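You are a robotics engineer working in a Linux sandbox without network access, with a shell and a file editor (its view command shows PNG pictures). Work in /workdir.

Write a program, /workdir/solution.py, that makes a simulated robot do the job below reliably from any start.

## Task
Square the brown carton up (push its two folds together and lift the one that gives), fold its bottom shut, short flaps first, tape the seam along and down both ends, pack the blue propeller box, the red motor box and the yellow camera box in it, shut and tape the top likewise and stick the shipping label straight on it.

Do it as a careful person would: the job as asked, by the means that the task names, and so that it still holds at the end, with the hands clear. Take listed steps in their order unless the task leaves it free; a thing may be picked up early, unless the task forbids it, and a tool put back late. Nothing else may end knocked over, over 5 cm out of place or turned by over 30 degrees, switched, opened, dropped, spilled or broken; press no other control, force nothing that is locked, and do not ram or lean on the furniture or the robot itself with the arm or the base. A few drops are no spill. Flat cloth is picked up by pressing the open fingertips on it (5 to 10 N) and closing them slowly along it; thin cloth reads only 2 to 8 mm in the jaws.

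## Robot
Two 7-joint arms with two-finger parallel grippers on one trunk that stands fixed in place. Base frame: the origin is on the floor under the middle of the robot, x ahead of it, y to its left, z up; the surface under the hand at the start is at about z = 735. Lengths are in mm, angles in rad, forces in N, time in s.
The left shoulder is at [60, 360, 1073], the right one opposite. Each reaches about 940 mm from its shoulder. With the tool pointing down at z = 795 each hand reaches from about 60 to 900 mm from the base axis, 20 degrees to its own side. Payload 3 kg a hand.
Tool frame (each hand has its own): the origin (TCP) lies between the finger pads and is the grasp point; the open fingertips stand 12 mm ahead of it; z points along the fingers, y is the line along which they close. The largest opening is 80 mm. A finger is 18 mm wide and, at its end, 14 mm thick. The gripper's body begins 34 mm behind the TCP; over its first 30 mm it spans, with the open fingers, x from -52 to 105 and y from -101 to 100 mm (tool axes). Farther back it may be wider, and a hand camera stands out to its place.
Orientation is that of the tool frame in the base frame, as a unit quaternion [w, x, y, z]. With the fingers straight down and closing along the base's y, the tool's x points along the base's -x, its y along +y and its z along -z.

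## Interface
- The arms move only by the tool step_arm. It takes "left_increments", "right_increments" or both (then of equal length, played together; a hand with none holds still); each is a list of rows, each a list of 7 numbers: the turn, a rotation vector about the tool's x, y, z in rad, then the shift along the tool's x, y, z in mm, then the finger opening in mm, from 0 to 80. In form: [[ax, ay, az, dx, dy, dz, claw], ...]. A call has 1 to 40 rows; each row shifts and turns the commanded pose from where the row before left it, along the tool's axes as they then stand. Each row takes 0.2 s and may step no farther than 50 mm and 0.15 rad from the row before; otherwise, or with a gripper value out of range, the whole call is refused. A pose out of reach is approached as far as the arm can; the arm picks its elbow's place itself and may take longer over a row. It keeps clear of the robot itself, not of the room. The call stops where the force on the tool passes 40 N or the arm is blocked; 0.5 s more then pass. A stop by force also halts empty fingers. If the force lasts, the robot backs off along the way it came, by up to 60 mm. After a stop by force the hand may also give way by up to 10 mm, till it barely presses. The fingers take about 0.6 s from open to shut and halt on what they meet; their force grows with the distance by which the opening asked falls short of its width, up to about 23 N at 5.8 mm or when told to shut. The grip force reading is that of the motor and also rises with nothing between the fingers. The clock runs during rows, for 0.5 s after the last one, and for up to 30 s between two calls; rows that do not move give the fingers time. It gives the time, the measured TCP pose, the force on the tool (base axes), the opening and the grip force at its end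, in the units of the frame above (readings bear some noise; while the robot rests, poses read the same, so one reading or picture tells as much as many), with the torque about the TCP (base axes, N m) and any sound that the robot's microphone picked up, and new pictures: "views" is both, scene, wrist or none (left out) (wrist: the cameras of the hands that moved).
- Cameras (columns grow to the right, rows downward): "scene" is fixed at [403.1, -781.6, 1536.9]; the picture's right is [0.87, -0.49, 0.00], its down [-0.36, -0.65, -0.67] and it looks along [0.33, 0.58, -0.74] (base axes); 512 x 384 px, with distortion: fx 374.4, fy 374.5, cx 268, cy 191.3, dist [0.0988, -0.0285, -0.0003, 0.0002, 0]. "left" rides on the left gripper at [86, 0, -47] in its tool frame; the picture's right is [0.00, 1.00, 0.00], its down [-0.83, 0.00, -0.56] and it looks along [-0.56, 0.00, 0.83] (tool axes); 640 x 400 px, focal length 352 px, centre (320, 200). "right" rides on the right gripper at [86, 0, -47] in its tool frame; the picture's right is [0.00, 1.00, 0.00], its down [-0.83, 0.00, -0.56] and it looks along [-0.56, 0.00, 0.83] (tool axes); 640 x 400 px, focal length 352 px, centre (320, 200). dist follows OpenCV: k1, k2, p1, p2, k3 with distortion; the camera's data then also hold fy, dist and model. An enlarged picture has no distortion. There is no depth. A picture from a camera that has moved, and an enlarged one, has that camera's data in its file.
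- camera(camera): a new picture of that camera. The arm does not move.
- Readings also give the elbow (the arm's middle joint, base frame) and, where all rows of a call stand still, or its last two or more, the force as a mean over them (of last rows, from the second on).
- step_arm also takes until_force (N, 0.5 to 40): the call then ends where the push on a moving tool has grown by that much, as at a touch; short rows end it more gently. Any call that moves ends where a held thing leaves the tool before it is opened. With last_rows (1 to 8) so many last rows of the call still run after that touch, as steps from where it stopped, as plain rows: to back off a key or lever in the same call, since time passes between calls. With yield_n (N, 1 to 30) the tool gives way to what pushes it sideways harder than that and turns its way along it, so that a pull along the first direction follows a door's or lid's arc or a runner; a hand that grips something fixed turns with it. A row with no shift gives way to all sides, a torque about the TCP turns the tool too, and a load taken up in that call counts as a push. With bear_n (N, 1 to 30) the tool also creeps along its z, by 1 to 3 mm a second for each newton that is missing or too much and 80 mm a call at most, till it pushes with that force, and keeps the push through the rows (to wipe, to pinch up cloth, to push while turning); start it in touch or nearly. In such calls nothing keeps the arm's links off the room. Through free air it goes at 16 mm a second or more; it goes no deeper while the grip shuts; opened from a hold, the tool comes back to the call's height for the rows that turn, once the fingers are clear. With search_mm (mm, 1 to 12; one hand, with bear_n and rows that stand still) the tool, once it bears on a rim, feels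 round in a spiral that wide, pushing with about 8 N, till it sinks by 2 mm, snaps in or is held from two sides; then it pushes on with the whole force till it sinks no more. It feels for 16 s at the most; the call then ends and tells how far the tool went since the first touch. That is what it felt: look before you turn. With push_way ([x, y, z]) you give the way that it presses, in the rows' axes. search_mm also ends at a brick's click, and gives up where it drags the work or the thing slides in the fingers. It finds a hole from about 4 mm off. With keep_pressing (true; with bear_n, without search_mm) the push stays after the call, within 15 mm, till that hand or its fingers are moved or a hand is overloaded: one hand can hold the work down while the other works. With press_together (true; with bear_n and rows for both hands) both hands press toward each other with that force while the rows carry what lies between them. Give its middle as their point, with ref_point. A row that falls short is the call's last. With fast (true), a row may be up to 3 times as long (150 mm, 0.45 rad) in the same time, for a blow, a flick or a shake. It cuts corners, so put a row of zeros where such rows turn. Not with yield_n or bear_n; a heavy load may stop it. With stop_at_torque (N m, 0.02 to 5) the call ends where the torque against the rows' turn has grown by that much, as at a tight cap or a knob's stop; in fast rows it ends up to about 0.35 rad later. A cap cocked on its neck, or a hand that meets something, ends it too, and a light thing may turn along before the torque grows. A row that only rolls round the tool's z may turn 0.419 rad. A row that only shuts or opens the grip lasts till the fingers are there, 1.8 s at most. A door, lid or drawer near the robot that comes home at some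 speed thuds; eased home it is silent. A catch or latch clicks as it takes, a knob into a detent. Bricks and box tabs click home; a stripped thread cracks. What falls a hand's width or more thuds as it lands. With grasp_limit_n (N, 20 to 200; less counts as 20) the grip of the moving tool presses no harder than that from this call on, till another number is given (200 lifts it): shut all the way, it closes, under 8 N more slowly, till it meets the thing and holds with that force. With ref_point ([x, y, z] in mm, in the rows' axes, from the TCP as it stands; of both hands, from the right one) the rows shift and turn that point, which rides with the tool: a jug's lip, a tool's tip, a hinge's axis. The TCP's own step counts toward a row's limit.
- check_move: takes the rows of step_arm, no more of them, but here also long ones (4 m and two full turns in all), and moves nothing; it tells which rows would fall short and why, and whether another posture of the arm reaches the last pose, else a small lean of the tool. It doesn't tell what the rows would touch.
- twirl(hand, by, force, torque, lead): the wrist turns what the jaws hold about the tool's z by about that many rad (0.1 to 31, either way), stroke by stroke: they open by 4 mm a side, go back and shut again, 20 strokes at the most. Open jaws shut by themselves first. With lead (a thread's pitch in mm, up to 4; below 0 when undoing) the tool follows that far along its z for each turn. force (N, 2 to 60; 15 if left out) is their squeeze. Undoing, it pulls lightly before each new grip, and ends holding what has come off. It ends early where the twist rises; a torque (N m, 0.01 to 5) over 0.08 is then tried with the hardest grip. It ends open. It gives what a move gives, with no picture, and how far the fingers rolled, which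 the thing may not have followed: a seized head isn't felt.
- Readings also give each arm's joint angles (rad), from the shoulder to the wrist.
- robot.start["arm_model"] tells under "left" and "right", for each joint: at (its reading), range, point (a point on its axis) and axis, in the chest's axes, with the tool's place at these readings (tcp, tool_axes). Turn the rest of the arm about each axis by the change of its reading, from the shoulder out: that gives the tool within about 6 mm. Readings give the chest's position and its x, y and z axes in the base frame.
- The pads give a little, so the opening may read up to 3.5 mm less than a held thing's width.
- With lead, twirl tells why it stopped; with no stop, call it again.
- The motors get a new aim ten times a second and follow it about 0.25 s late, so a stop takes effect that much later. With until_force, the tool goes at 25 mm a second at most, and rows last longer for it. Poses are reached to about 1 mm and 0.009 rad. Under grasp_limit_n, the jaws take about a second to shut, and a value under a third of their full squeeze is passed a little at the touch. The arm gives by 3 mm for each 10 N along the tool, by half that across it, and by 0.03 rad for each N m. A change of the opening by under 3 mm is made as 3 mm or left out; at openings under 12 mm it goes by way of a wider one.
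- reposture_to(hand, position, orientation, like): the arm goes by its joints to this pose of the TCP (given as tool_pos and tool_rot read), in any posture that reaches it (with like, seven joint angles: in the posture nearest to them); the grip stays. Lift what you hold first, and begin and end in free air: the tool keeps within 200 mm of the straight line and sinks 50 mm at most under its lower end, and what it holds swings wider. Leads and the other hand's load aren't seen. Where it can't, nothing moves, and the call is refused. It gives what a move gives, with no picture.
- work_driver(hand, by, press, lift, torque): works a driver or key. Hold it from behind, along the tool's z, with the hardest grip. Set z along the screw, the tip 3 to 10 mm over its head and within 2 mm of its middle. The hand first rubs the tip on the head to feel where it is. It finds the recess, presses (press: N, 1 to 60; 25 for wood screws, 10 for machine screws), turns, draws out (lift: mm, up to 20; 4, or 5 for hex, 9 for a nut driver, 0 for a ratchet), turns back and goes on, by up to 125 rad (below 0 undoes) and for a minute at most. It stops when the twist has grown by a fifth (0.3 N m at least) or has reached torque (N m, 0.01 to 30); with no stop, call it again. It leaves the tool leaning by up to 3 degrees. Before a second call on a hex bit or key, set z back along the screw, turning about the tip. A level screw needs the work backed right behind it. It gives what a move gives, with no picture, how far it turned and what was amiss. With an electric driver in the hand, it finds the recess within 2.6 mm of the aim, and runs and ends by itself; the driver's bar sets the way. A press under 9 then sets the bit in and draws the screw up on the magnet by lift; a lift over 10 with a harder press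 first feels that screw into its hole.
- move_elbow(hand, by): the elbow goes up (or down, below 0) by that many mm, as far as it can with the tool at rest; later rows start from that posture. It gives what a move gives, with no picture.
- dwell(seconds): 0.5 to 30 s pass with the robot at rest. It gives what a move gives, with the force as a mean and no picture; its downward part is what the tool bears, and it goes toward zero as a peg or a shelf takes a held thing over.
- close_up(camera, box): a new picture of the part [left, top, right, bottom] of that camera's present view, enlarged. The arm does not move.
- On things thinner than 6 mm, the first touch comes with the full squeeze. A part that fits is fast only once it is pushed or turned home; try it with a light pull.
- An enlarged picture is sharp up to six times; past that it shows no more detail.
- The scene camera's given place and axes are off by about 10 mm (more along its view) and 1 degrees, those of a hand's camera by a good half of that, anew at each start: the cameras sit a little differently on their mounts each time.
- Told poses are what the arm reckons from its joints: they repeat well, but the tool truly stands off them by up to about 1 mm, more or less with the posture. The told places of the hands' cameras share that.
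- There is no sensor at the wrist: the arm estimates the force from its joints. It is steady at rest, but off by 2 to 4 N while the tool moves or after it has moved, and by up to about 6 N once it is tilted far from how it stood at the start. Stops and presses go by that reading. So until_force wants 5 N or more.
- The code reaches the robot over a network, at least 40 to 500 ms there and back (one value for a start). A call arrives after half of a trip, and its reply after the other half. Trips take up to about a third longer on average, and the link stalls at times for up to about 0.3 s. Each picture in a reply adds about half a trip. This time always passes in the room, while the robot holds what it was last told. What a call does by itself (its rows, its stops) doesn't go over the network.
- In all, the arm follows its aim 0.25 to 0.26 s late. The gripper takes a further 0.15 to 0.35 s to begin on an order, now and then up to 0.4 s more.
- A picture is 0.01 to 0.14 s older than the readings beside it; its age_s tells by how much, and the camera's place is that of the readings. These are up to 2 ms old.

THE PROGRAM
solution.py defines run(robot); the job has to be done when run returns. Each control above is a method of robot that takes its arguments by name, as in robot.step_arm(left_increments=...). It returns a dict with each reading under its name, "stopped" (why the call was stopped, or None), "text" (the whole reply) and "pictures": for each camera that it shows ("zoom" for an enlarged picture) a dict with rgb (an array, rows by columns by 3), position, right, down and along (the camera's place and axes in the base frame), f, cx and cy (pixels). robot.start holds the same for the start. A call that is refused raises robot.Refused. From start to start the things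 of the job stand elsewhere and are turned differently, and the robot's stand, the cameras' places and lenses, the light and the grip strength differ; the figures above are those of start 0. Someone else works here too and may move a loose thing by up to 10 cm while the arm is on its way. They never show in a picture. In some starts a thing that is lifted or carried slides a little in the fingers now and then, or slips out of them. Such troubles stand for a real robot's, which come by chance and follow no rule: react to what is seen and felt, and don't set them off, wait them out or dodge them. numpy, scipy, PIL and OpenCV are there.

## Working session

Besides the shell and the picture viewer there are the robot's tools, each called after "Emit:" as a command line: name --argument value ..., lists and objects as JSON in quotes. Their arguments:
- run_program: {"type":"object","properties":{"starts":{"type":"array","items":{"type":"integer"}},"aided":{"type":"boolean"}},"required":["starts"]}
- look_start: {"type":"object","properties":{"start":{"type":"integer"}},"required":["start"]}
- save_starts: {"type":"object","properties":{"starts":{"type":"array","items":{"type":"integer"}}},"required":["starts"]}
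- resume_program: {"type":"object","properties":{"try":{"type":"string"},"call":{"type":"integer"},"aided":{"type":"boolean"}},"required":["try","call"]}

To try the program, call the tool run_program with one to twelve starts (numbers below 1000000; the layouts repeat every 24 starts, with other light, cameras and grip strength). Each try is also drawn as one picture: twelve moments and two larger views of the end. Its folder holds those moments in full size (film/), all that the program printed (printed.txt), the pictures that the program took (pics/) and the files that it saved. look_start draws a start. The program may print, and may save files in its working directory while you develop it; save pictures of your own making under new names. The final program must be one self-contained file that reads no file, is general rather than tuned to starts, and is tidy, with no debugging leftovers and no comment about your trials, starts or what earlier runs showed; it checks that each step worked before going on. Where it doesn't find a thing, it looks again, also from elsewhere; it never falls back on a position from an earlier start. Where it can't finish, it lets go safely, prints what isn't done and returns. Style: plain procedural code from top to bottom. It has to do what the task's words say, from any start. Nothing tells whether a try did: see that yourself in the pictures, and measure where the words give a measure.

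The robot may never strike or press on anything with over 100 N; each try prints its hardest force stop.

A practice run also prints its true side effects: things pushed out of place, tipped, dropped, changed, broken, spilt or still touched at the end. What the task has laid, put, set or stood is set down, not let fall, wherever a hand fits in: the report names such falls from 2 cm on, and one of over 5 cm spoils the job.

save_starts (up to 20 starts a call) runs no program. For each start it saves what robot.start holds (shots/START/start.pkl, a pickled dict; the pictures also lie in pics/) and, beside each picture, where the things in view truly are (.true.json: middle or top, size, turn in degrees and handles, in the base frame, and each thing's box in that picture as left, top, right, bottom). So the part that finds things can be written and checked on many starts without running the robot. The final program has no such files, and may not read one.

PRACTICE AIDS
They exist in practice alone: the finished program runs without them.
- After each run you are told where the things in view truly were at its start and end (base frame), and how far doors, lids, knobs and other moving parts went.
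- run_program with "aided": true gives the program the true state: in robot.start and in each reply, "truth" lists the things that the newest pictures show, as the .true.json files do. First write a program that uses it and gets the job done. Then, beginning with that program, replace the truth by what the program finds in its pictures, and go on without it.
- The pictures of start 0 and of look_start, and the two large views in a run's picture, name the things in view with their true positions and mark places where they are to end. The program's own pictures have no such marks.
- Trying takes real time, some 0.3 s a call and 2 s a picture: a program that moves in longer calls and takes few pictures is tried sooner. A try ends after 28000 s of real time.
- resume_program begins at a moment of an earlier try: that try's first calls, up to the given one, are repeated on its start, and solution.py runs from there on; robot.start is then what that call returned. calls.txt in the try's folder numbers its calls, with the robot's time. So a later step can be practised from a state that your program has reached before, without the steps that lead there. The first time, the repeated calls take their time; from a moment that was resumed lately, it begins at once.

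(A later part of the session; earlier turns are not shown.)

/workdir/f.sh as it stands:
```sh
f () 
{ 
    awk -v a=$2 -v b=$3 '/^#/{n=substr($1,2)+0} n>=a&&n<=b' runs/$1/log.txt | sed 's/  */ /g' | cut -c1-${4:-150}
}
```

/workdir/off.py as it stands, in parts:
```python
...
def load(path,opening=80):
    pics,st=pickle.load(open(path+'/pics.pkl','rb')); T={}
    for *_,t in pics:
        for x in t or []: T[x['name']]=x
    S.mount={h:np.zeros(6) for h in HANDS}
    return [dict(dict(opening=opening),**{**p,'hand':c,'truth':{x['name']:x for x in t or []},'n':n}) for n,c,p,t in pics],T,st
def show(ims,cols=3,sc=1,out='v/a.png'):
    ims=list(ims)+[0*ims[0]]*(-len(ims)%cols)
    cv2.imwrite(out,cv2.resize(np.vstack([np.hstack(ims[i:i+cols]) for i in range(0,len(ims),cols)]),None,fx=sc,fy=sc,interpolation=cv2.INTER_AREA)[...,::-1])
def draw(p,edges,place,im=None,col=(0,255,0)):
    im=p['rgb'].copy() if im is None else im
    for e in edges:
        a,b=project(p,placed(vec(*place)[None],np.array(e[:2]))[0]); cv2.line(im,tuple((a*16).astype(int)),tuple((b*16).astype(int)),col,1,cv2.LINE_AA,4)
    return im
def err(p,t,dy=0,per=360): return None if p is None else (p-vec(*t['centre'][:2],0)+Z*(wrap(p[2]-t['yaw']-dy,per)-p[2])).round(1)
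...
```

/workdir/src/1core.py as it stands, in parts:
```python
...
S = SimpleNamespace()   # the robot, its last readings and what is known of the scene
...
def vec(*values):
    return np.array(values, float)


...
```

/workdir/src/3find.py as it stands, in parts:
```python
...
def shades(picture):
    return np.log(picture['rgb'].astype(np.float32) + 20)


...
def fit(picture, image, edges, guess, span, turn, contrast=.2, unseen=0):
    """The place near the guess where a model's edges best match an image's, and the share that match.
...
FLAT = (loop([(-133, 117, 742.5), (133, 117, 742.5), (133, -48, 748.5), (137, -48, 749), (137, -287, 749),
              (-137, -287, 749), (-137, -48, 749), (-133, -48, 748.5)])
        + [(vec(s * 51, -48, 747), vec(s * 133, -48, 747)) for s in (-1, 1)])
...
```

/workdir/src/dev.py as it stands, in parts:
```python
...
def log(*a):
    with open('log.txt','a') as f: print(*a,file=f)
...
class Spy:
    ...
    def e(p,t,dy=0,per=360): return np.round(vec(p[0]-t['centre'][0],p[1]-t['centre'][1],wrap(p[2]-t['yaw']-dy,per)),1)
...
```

```bash
cd /workdir; . f.sh; f 087_start6 38 66 170; echo; f 087_start9 361 380; echo; f 087_start13 380 396; ls runs/087_start8; f 087_start8 258 296 120
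```

```text
#39 l(419,301,1090) e(-1,1,0) F(1,0,-2) g80 
#40 r(549,-261,1062) e(0,0,0) F(1,0,0) g80 
#42 r(686,-281,775) e(0,0,0) F(1,1,-1) g80 
#43 r(686,-280,761) e(0,0,7) F(-5,2,11) g80 
#44 r(593,-238,761) e(3,-1,7) F(5,-1,10) g80 
#45 r(589,-237,791) e(-1,0,1) F(0,2,-1) g80 
#46 r(470,-220,1063) e(-1,0,1) F(1,1,-2) g80 
#48 r(598,-241,777) e(0,0,2) F(1,2,-1) g80 
#49 r(600,-242,774) e(1,0,-1) F(0,2,0) g80 
#50 r(599,-241,761) e(0,0,7) F(-4,-1,17) g80 
#51 r(603,-238,761) e(2,0,7) F(-2,-1,14) g80 
#52 r(601,-238,790) e(0,0,0) F(1,0,0) g80 
#53 r(470,-220,1062) e(0,0,0) F(1,1,0) g80 
#55 l(599,8,772) e(1,0,1) F(-1,-1,-1) g50 r(604,-397,778) e(-1,0,-1) F(2,0,0) g80 
#56 l(600,7,751) e(1,-1,1) F(0,-1,-2) g50 r(604,-397,758) e(-1,0,-1) F(0,1,-1) g80 
#57 l(602,-5,752) e(3,14,1) F(-4,30,4) g50 r(603,-384,758) e(-1,-14,0) F(2,-29,0) g80 
#58 l(602,-5,752) e(4,13,1) F(-2,29,2) g50 r(604,-383,770) e(0,-13,0) F(1,-27,-1) g80 
#59 l(602,-2,752) e(3,7,1) F(0,16,-1) g50 r(604,-378,810) e(0,-8,0) F(1,-15,0) g80 
#60 l(602,5,752) e(4,-29,1) F(0,0,-1) g50 r(605,-358,862) e(3,-148,-53) F(1,1,0) g80 stopped in row 12 (right hand): the force on the tool passed its limit at 42 N (the r
#61 l(598,35,750) e(0,1,0) F(1,0,-1) g50 r(602,-210,918) e(1,-1,3) F(1,0,0) g80 
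#62 l(597,96,900) e(0,2,-1) F(0,0,-2) g50 
#63 r(602,-176,923) e(1,-1,4) F(-1,1,-2) g16 
#64 r(601,-146,915) e(1,-2,3) F(0,1,-1) g80 
#65 l(364,98,1031) e(1,2,-1) F(-1,1,0) g80 
#66 l(363,96,1032) e(-1,0,0) F(0,1,0) g80 

#362 r(520,-521,1091) e(0,-1,1) F(0,-2,0) g80 
#363 l(696,69,1023) e(-1,0,1) F(-3,-1,2) g80 
#365 r(682,-316,1083) e(1,-1,0) F(0,-3,2) g80 
#366 r(681,-315,1083) e(-1,0,1) F(1,-3,1) g80 
 look q0.75 n1 (633,-137,15) err (0,0,0)
#368 r(519,-519,1089) e(-1,1,-1) F(2,-2,2) g80 
#369 r(521,-520,1090) e(1,0,0) F(1,-2,1) g80 
#370 l(696,69,1023) e(-1,0,1) F(0,-2,2) g40 
#371 l(686,95,1019) e(-11,26,-4) F(0,-3,2) g40 
#372 l(748,82,828) e(0,-1,0) F(-1,-2,2) g40 
#373 l(783,76,828) e(-1,-1,0) F(-1,-3,0) g40 
#374 l(784,76,833) e(0,-1,5) F(1,-4,7) g0 stopped in row 2 (left hand): the force on the tool passed its limit at 40 N (the readings 
FAIL Blocked('a hand ran into something') [('stick_label', 1537), ('take_label', 1493), ('grip', 162), ('go', 157), ('move', 151)]
 q [ 0.04 0.94 0.34 1.46 -2.12 0.26 0.39] [-1.96 0.88 1.92 2.17 -0.82 1.43 0.29]
 snap s01
 T btF=90 ltF=94 lW=88 rtF=92

#381 r(520,-520,1090) e(0,0,0) F(1,1,-1) g80 
#382 l(704,269,1022) e(0,0,-1) F(0,-1,0) g80 
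#384 r(704,-264,1083) e(0,-1,1) F(0,0,0) g80 
#385 r(705,-263,1082) e(0,0,0) F(0,1,0) g80 
 look q0.78 n1 (696,-78,2) err (0,-1,0)
#387 r(520,-519,1089) e(0,1,-1) F(2,1,0) g80 
#388 l(704,269,1021) e(0,0,-1) F(0,-1,-1) g40 
#389 l(705,330,1018) e(1,61,-4) F(0,2,0) g40 
#390 l(762,303,828) e(0,-1,0) F(0,1,0) g40 
#391 l(793,288,827) e(-2,-1,-1) F(1,1,0) g40 
#392 l(796,287,834) e(1,-2,6) F(1,-2,9) g0 
#393 l(759,304,932) e(-1,0,0) F(0,0,0) g0 
#394 l(759,304,1021) e(-1,0,1) F(0,0,-1) g0 j6!0.13 
FAIL Refused('it found no way there; nothing moved') [('stick_label', 1538), ('lay_label', 1504), ('reposture', 206), ('call', 1634), ('call', 67), ('
 q [-0.21 0.55 0.08 1.59 -2.06 -0.45 0.12] [-1.88 1.05 1.93 2.16 -0.94 1.55 0.38]
 snap s01
 T bbF=90
calls.txt
film
film.png
log.txt
mark_clear_the_table.pkl
mark_fold_bottom.pkl
mark_fold_top.pkl
mark_open_top.pkl
mark_pack_boxes.pkl
mark_square_carton.pkl
mark_survey.pkl
mark_tape_bottom.pkl
pics
pics.pkl
printed.txt
s01.png
solution.py
#259 r(558,-485,1001) e(0,1,2) F(1,1,0) g80 
#260 r(558,-486,999) e(0,0,0) F(0,0,0) g80 
#262 r(684,-507,840) e(0,0,1) F(0,1,1) g80 
 confirm True 0.93
#264 r(684,-508,804) e(1,-1,0) F(-1,2,1) g60 
#265 r(684,-508,764) e(0,-1,0) F(0,0,2) g60 
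#266 r(684,-507,764) e(1,0,0) F(-2,-1,1) g22 M-0.19 gf44 
#267 r(684,-508,804) e(0,-1,0) F(-1,0,-5) g22 M-0.19 gf44 
#268 r(723,-265,1069) e(-69,-168,93) F(0,0,-1) g0 stopped in row 26 (right hand): the held thing left the tool; the comm
#269 r(723,-264,1069) e(0,0,0) F(-1,0,-2) g80 
#270 l(416,298,1096) e(-4,-2,6) F(1,-2,-1) g80 r(685,-317,1083) e(0,0,1) F(-1,0,0) g80 
#271 l(420,300,1091) e(0,0,1) F(0,-1,2) g80 
 look q0.67 n1 (636,-140,16) err (0,0,0)
#274 r(787,-98,899) e(-1,0,0) F(-1,1,1) g80 
#276 r(502,-178,924) e(0,0,1) F(-1,0,1) g80 
#278 r(685,-318,1083) e(0,-1,1) F(-2,0,-1) g80 
#279 l(420,300,1091) e(0,0,1) F(1,1,2) g80 
#280 l(524,-58,992) e(104,-358,-98) F(0,-1,-1) g80 
 look q0.63 n1 (636,-140,15) err (0,0,-1)
#282 l(554,-162,933) e(1,0,1) F(0,-2,0) g80 
#283 l(555,-162,875) e(1,0,1) F(1,0,6) g40 
#284 l(555,-162,851) e(1,0,8) F(1,3,18) g40 
 look q0.78 n1 (635,-140,16) err (0,0,0)
#286 r(614,-289,1030) e(40,-16,31) F(1,-1,1) g80 
#288 r(614,-289,1030) e(17,-87,31) F(1,-1,1) g80 
#290 r(596,-345,999) e(-1,-1,0) F(0,1,0) g80 
#292 r(508,-275,1074) e(-1,-1,0) F(1,-1,-1) g80 
#294 r(509,-273,1073) e(-34,-108,0) F(0,-1,-1) g80 
#296 r(542,-382,1072) e(-1,0,-1) F(0,1,-1) g80 
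```

```bash
cd /workdir; cat off.py mont.py; head -12 runs/087_start21/log.txt
```

```text
import glob,pickle,time,sys
for f in sorted(glob.glob('/workdir/src/[1-9]*.py')): exec(open(f).read())
np.set_printoptions(suppress=True,precision=2,linewidth=200)
def load(path,opening=80):
    pics,st=pickle.load(open(path+'/pics.pkl','rb')); T={}
    for *_,t in pics:
        for x in t or []: T[x['name']]=x
    S.mount={h:np.zeros(6) for h in HANDS}
    return [dict(dict(opening=opening),**{**p,'hand':c,'truth':{x['name']:x for x in t or []},'n':n}) for n,c,p,t in pics],T,st
def show(ims,cols=3,sc=1,out='v/a.png'):
    ims=list(ims)+[0*ims[0]]*(-len(ims)%cols)
    cv2.imwrite(out,cv2.resize(np.vstack([np.hstack(ims[i:i+cols]) for i in range(0,len(ims),cols)]),None,fx=sc,fy=sc,interpolation=cv2.INTER_AREA)[...,::-1])
def draw(p,edges,place,im=None,col=(0,255,0)):
    im=p['rgb'].copy() if im is None else im
    for e in edges:
        a,b=project(p,placed(vec(*place)[None],np.array(e[:2]))[0]); cv2.line(im,tuple((a*16).astype(int)),tuple((b*16).astype(int)),col,1,cv2.LINE_AA,4)
    return im
def err(p,t,dy=0,per=360): return None if p is None else (p-vec(*t['centre'][:2],0)+Z*(wrap(p[2]-t['yaw']-dy,per)-p[2])).round(1)
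def ortho(p,place,z,xr,yr,res=.4,st=20):
    xs,ys=np.arange(*xr,res),np.arange(yr[1],yr[0],-res); G=grid(xs,ys,z).swapaxes(0,1); W=placed(vec(*place)[None],G.reshape(-1,3))[0].reshape(G.shape)
    o=sample(p['rgb'],project(p,W)).copy(); g=o.copy()
    if st:
        for v in range(-600,600,st): cv2.line(g,(int((v-xs[0])/res),0),(int((v-xs[0])/res),3000),(0,255,0) if v else (0,0,255)); cv2.line(g,(0,int((ys[0]-v)/res)),(3000,int((ys[0]-v)/res)),(0,255,0) if v else (0,0,255))
    return cv2.addWeighted(o,.7,g,.3,0)
import sys,pickle,numpy as np,cv2
from PIL import Image
def mont(ims,cols,out,scale=1):
    h=max(i.shape[0] for i in ims); w=max(i.shape[1] for i in ims)
    rows=(len(ims)+cols-1)//cols
    M=np.zeros((rows*h,cols*w,3),np.uint8)
    for k,i in enumerate(ims):
        M[k//cols*h:k//cols*h+i.shape[0],k%cols*w:k%cols*w+i.shape[1]]=i[...,:3]
    if scale!=1: M=cv2.resize(M,None,fx=scale,fy=scale,interpolation=cv2.INTER_AREA if scale<1 else cv2.INTER_CUBIC)
    Image.fromarray(M).save(out)
if __name__=='__main__':
    out=sys.argv[1]; cols=int(sys.argv[2]); sc=float(sys.argv[3])
    mont([np.array(Image.open(f).convert('RGB')) for f in sys.argv[4:]],cols,out,sc)
#1 l(400,150,1190) e(0,0,0) F(0,0,2) g80 r(400,-431,1190) e(0,-1,0) F(-3,0,2) g80  
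#4 l(620,261,1080) e(0,1,0) F(1,-1,0) g80 r(620,-440,1081) e(0,0,1) F(-1,0,0) g80  
#7 l(620,100,1001) e(0,0,1) F(0,0,1) g80 r(620,-340,1001) e(0,0,1) F(-2,1,0) g80  
#10 r(563,-251,1054) e(0,-1,1) F(-2,0,0) g80  
#12 r(584,-182,1054) e(-1,-1,1) F(-1,0,0) g80  
#14 r(585,-320,1055) e(0,-1,2) F(-1,0,-2) g80  
#15 r(585,-319,1053) e(0,0,0) F(-2,1,0) g80  
#17 r(501,-251,1163) e(0,-1,0) F(-1,0,0) g80  
#19 r(534,-146,1163) e(0,0,0) F(-2,0,-2) g80  
#21 r(534,-355,1163) e(0,-1,0) F(-3,0,0) g80  
FAIL Trouble('the carton was not found') [('survey', 689), ('first', 686), ('seek', 665)]
    q [ 0.56  0.28 -0.14  1.89  0.04  0.97  1.19] [ 0.44 -0.3  -0.39  2.13 -0.11  1.29 -0.5 ]
```

```bash
cd /workdir; cat > /tmp/a.py <<'E'
exec(open('/workdir/off.py').read())
P,T,st=load('runs/087_start8')
print([ (p['n'],p['hand']) for p in P if p['n']>268]); print(T['red tape gun'])
show([p['rgb'] for p in P if p['n']>286][:9],3,.6,'v/a.png')
P,T,st=load('runs/087_start21'); print(st['edge'],st['end'])
show([p['rgb'] for p in P][:6],3,.6,'v/b.png')
E
python3 /tmp/a.py; python3 mont.py v/c.png 2 1 runs/087_start8/s01.png runs/087_start9/s01.png
```

```text
[(272, 'right'), (273, 'right'), (275, 'right'), (277, 'right'), (281, 'right'), (285, 'right'), (287, 'right'), (289, 'right'), (291, 'right'), (293, 'right'), (295, 'right'), (297, 'right'), (300, 'right'), (302, 'right'), (304, 'right')]
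{'name': 'red tape gun', 'centre': [907.0, -93.0, 764.0], 'size': [307.0, 125.0, 58.0], 'yaw': -102.0, 'tilt': 0, 'foot_top_z': [735.0, 793.0], 'handles': [[909.0, 2.0, 764.0]]}
463.1 341.0
```

View /workdir/v/a.png

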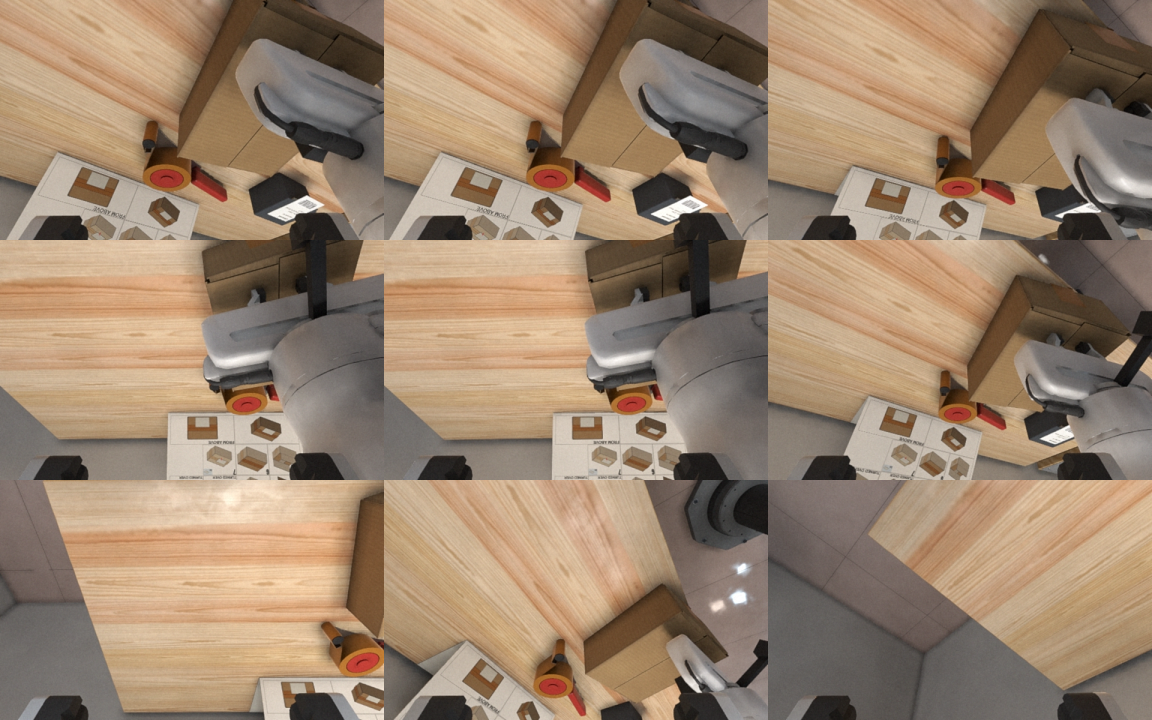

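View /workdir/v/b.png

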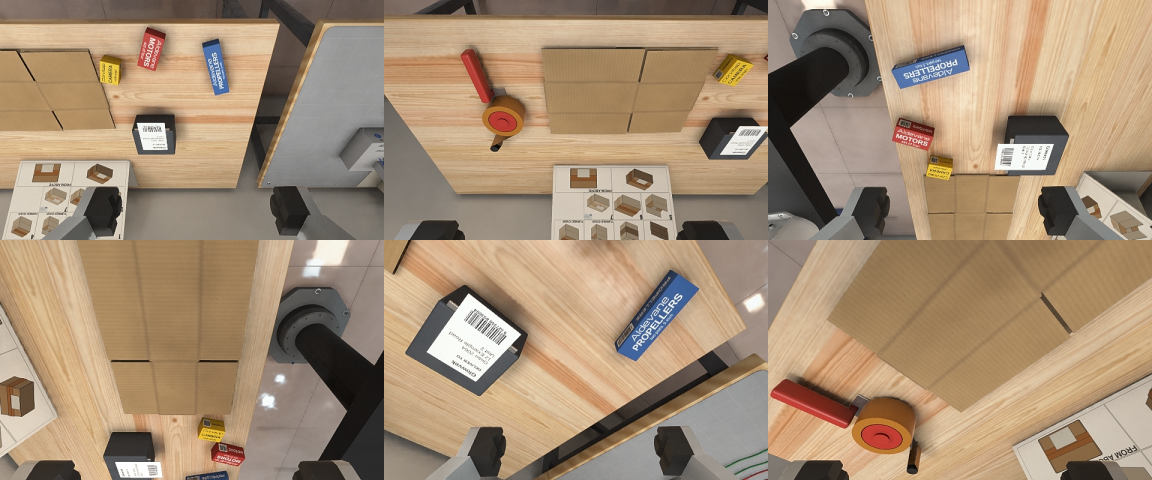

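```bash
cd /workdir; for R in runs/08[34]_* runs/086_* runs/087_*; do awk -v R=$R '/^#/{ if ($2 ~ /^l\(.*,8(2[4-9]|3[0-9])\)/ && prev ~ /g40 *$/ && $5 !~ /g40/ ) print R, prev, " -> ", $0; prev=$0}' $R/log.txt | sed 's/  */ /g' | cut -c1-140; done; echo; grep -h "left the tool" runs/08[2-7]_*/log.txt | grep thud | grep " r(" | grep -v " l(" | cut -c1-90;  grep -c "left the tool.*thud" runs/08[2-7]_*/log.txt | grep -v ":0"
```

```text
runs/083_start0 #356 l(841,26,826) e(-1,0,0) F(0,0,1) g40 -> #357 l(843,24,830) e(2,-2,4) F(5,-5,6) g2 
runs/083_start18 #362 l(791,53,827) e(1,0,1) F(-2,-3,2) g40 -> #363 l(792,52,832) e(2,-1,6) F(0,-2,8) g0 
runs/083_start4 #317 l(845,99,825) e(0,0,-1) F(3,-1,2) g40 -> #318 l(845,96,834) e(0,-3,8) F(-2,-3,17) g0 
runs/084_start12 #374 l(765,-50,824) e(1,0,-2) F(0,1,0) g40 -> #375 l(764,-53,834) e(0,-2,8) F(0,2,1) g0 stopped in row 1 (left hand): the f
runs/084_start3 #353 l(859,64,824) e(0,-1,-2) F(-1,0,0) g40 -> #354 l(859,63,832) e(0,-3,6) F(-1,-1,8) g0 
runs/084_start7 #380 l(774,100,826) e(0,1,0) F(1,4,-4) g40 -> #381 l(774,100,826) e(0,1,0) F(0,0,-2) g5 
runs/086_start1 #70 l(751,216,829) e(-1,-1,1) F(-4,2,0) g40 -> #71 l(752,216,833) e(0,-2,5) F(-2,0,8) g1 
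runs/086_start12 #78 l(762,-52,828) e(-1,1,0) F(0,2,1) g40 -> #79 l(759,-55,836) e(-3,-3,8) F(-5,1,12) g0 
runs/086_start19 #56 l(703,126,827) e(-1,0,-1) F(-1,-1,0) g40 -> #57 l(704,126,834) e(0,0,6) F(-4,1,12) g1 
runs/086_start2 #49 l(778,154,828) e(0,-1,0) F(2,2,1) g40 -> #50 l(780,152,833) e(2,-2,5) F(0,-1,10) g0 
runs/086_start5 #61 l(797,50,828) e(0,0,0) F(-1,-2,1) g40 -> #62 l(798,50,828) e(0,0,0) F(-1,0,0) g6 
runs/086_start7 #56 l(772,101,828) e(0,0,0) F(2,1,-1) g40 -> #57 l(773,100,832) e(1,0,4) F(1,0,4) g0 
runs/087_start13 #391 l(793,288,827) e(-2,-1,-1) F(1,1,0) g40 -> #392 l(796,287,834) e(1,-2,6) F(1,-2,9) g0 
runs/087_start16 #336 l(785,179,828) e(0,0,0) F(-2,0,2) g40 -> #337 l(788,178,831) e(3,-1,3) F(2,-1,7) g0 
runs/087_start17 #345 l(809,88,827) e(0,-1,-1) F(-3,0,1) g40 -> #346 l(810,88,834) e(1,-2,6) F(-5,0,10) g1 
runs/087_start20 #326 l(766,84,827) e(-1,-1,-1) F(-1,0,1) g40 -> #327 l(766,83,830) e(-1,-1,2) F(-3,0,5) g2 
runs/087_start22 #360 l(757,34,827) e(-1,0,-1) F(3,-4,0) g40 -> #361 l(759,34,834) e(1,-1,6) F(3,-2,9) g0 
runs/087_start23 #333 l(775,42,828) e(0,0,0) F(0,1,-1) g40 -> #334 l(776,42,834) e(1,-1,6) F(0,-1,8) g0 
runs/087_start9 #373 l(783,76,828) e(-1,-1,0) F(-1,-3,0) g40 -> #374 l(784,76,833) e(0,-1,5) F(1,-4,7) g0 stopped in row 2 (left hand): the 

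#309 r(794,-552,866) e(-1,0,82) F(-1,-2,2) g0 stopped in row 15 (right hand): the held thi
#268 r(723,-265,1069) e(-69,-168,93) F(0,0,-1) g0 stopped in row 26 (right hand): the held
#98 r(756,-525,989) e(-31,-422,-67) F(0,-3,0) g0 stopped in row 10 (right hand): the held 
#302 r(768,-554,950) e(-24,-448,-27) F(2,-3,0) g0 stopped in row 7 (right hand): the held 
runs/086_start7/log.txt:1
runs/087_start13/log.txt:2
runs/087_start17/log.txt:1
runs/087_start8/log.txt:1
runs/087_start9/log.txt:2
```

View /workdir/v/c.png

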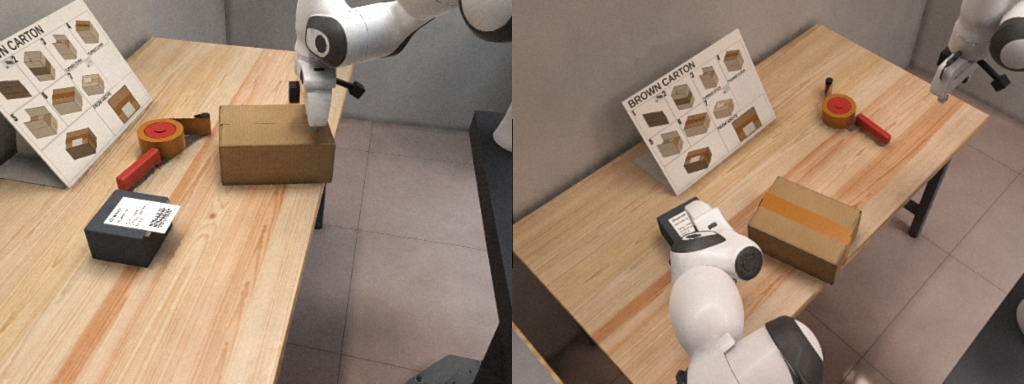

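```bash
cd /workdir; cat > /tmp/a.py <<'E'
import re,glob
for f in sorted(glob.glob('/workdir/runs/08[2347]_*/log.txt')):
    L=[l for l in open(f) if re.search(r'l\(.*g50 r\(.*g80',l)]
    out=[]
    for l in L:
        n=[list(map(int,m.split(','))) for m in re.findall(r'\(([-\d,]+)\)',l)]
        if n[2][1]>8 or out: out.append('lz%d rz%d gap%d F%d/%d'%(n[0][2],n[3][2],n[0][1]-n[3][1],n[2][1],n[2][2]))
    print(f[14:26],' | '.join(out[:4]))
E
python3 /tmp/a.py
cat > /tmp/b.py <<'E'
exec(open('/workdir/off.py').read())
from multiprocessing import Pool
def job(r):
    P,T,st=load(r); S.edge=st['edge']; o=[]
    ps=[p for p in P[:6] if p['hand']=='right']; t=[p['truth'].get('brown carton') for p in P[:6]]; t=[x for x in t if x][0]
    for c in (.2,.1,.05):
        for p in ps[:2]:
            pl,sh=fit(p,shades(p),FLAT,vec(S.edge+190,-170,0),150,40,contrast=c); e=err(pl,t,90)
            o.append('%.2f%s'%(sh,' ' if np.linalg.norm(e[:2])<15 else '!'))
        o.append('|')
    return r[5:]+' '+' '.join(o)
for x in Pool(6).map(job,sorted(glob.glob('runs/087_*')+glob.glob('runs/084_*'))): print(x)
E
nproc; python3 /tmp/b.py
```

```text
082_start0/l 
082_start12/ lz750 rz758 gap378 F32/8 | lz750 rz770 gap377 F31/8 | lz750 rz810 gap370 F12/2 | lz754 rz923 gap253 F17/10
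082_start15/ 
082_start8/l lz751 rz759 gap379 F28/5 | lz751 rz771 gap378 F26/4 | lz750 rz811 gap371 F10/1 | lz755 rz924 gap253 F13/9
083_start0/l lz751 rz759 gap378 F32/6 | lz751 rz771 gap377 F29/5 | lz751 rz811 gap370 F11/1 | lz755 rz923 gap253 F14/8
083_start1/l lz750 rz759 gap380 F28/5 | lz750 rz771 gap379 F26/4 | lz750 rz810 gap371 F10/1 | lz754 rz924 gap254 F14/7
083_start15/ lz750 rz760 gap378 F28/6 | lz750 rz772 gap378 F25/5 | lz749 rz812 gap370 F11/2 | lz753 rz923 gap253 F13/7
083_start18/ lz750 rz758 gap379 F32/10 | lz750 rz771 gap378 F32/9 | lz750 rz811 gap370 F14/5 | lz754 rz924 gap252 F14/10
083_start2/l 
083_start3/l lz750 rz811 gap369 F12/1 | lz754 rz923 gap251 F13/7
083_start4/l lz751 rz760 gap378 F28/6 | lz751 rz772 gap378 F26/4 | lz751 rz812 gap371 F10/2 | lz754 rz924 gap253 F13/8
083_start5/l 
084_start1/l 
084_start11/ lz750 rz760 gap379 F28/6 | lz750 rz773 gap378 F27/5 | lz750 rz812 gap371 F11/2 | lz754 rz923 gap252 F12/7
084_start12/ lz751 rz759 gap379 F31/7 | lz751 rz772 gap378 F30/6 | lz750 rz811 gap371 F11/1 | lz755 rz924 gap252 F17/9
084_start15/ lz749 rz758 gap379 F28/7 | lz749 rz770 gap378 F28/6 | lz749 rz809 gap371 F11/2 | lz750 rz889 gap317 F2/1
084_start2/l lz751 rz760 gap379 F33/11 | lz751 rz772 gap378 F32/10 | lz750 rz812 gap370 F13/5 | lz754 rz924 gap252 F14/12
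084_start3/l lz749 rz759 gap378 F27/6 | lz749 rz771 gap377 F24/5 | lz749 rz810 gap370 F9/2 | lz752 rz924 gap253 F11/7
084_start5/l 
084_start7/l lz750 rz760 gap379 F31/4 | lz750 rz773 gap378 F29/3 | lz749 rz811 gap370 F10/-1 | lz754 rz924 gap252 F14/7
087_start10/ 
087_start13/ lz750 rz758 gap380 F29/4 | lz750 rz770 gap379 F28/6 | lz750 rz810 gap371 F11/1 | lz754 rz921 gap255 F17/8
087_start14/ lz750 rz758 gap378 F26/6 | lz750 rz770 gap377 F25/5 | lz750 rz810 gap370 F9/2 | lz754 rz923 gap254 F14/10
087_start16/ lz750 rz758 gap378 F29/8 | lz750 rz770 gap378 F27/7 | lz749 rz810 gap371 F11/3 | lz754 rz920 gap252 F15/8
087_start17/ lz751 rz760 gap379 F28/5 | lz751 rz772 gap378 F27/4 | lz751 rz812 gap370 F12/1 | lz756 rz924 gap254 F15/8
087_start20/ lz750 rz761 gap379 F31/9 | lz750 rz772 gap378 F29/8 | lz750 rz812 gap370 F11/4 | lz754 rz923 gap252 F15/10
087_start21/ 
087_start22/ lz750 rz759 gap378 F27/6 | lz750 rz772 gap377 F27/5 | lz750 rz811 gap369 F10/2 | lz754 rz924 gap253 F14/9
087_start23/ lz751 rz759 gap378 F28/6 | lz751 rz772 gap377 F28/6 | lz751 rz811 gap370 F10/1 | lz755 rz923 gap253 F15/7
087_start6/l lz752 rz758 gap379 F30/4 | lz752 rz770 gap378 F29/2 | lz752 rz810 gap376 F16/-1 | lz752 rz862 gap363 F0/-1
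087_start8/l lz751 rz759 gap378 F30/7 | lz751 rz771 gap378 F27/5 | lz751 rz810 gap370 F12/2 | lz755 rz924 gap254 F15/10
087_start9/l lz751 rz760 gap378 F29/9 | lz751 rz772 gap377 F26/9 | lz751 rz811 gap369 F12/4 | lz756 rz924 gap252 F18/13
2
084_start1 0.59  0.38  | 0.75  0.49  | 0.76  0.68  |
084_start11 0.75  0.50  | 0.89  0.56  | 0.93  0.66  |
084_start12 0.80  0.47  | 0.91  0.62  | 0.95  0.65  |
084_start15 0.75  0.53  | 0.84  0.63  | 0.92  0.70  |
084_start2 0.60  0.33  | 0.69  0.42  | 0.85  0.50  |
084_start3 0.68! 0.55! | 0.84! 0.67! | 0.91! 0.71! |
084_start5 0.75  0.45  | 0.78  0.68  | 0.87  0.70  |
084_start7 0.79  0.57  | 0.91  0.67  | 0.96  0.65  |
087_start10 0.70  0.69  | 0.84  0.84  | 0.93  0.92  |
087_start13 0.73  0.67  | 0.87  0.82  | 0.93  0.88  |
087_start14 0.77! 0.55  | 0.86! 0.81  | 0.92! 0.88  |
087_start16 0.76  0.56  | 0.79  0.68  | 0.83  0.80  |
087_start17 0.75  0.58  | 0.80  0.66  | 0.82  0.79  |
087_start20 0.62  0.70  | 0.73  0.88  | 0.82  0.89  |
087_start21 0.39  0.37  | 0.47  0.46  | 0.55  0.54  |
087_start22 0.74  0.53  | 0.84  0.63  | 0.90  0.75  |
087_start23 0.62  0.27  | 0.74  0.46  | 0.84  0.61  |
087_start6 0.70  0.58  | 0.88  0.75  | 0.94  0.87  |
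087_start8 0.56  0.32  | 0.80  0.39  | 0.82  0.40  |
087_start9 0.75  0.62  | 0.83  0.68  | 0.89  0.78  |
```

```bash
cd /workdir; cat > /tmp/b.py <<'E'
exec(open('/workdir/off.py').read())
P,T,st=load('runs/087_start21'); S.edge=st['edge']; ims=[]
for p in [p for p in P if p['hand']=='right'][:6]:
    pl,sh=fit(p,shades(p),FLAT,vec(S.edge+190,-170,0),150,40,contrast=.2); print(pl,sh); ims.append(draw(p,FLAT,pl))
show([ims[0],ims[3]],2,1)
E
python3 /tmp/b.py
```

```text
[ 654.94 -212.86   -0.18] 0.38596491228070173
[ 666.91 -213.11   -0.32] 0.3684210526315789
[ 662.89 -232.86    0.06] 0.32456140350877194
[ 649.84 -222.4    -0.21] 0.3157894736842105
[ 663.48 -230.1    -0.33] 0.35964912280701755
[ 664.65 -220.64   -0.27] 0.3684210526315789
```

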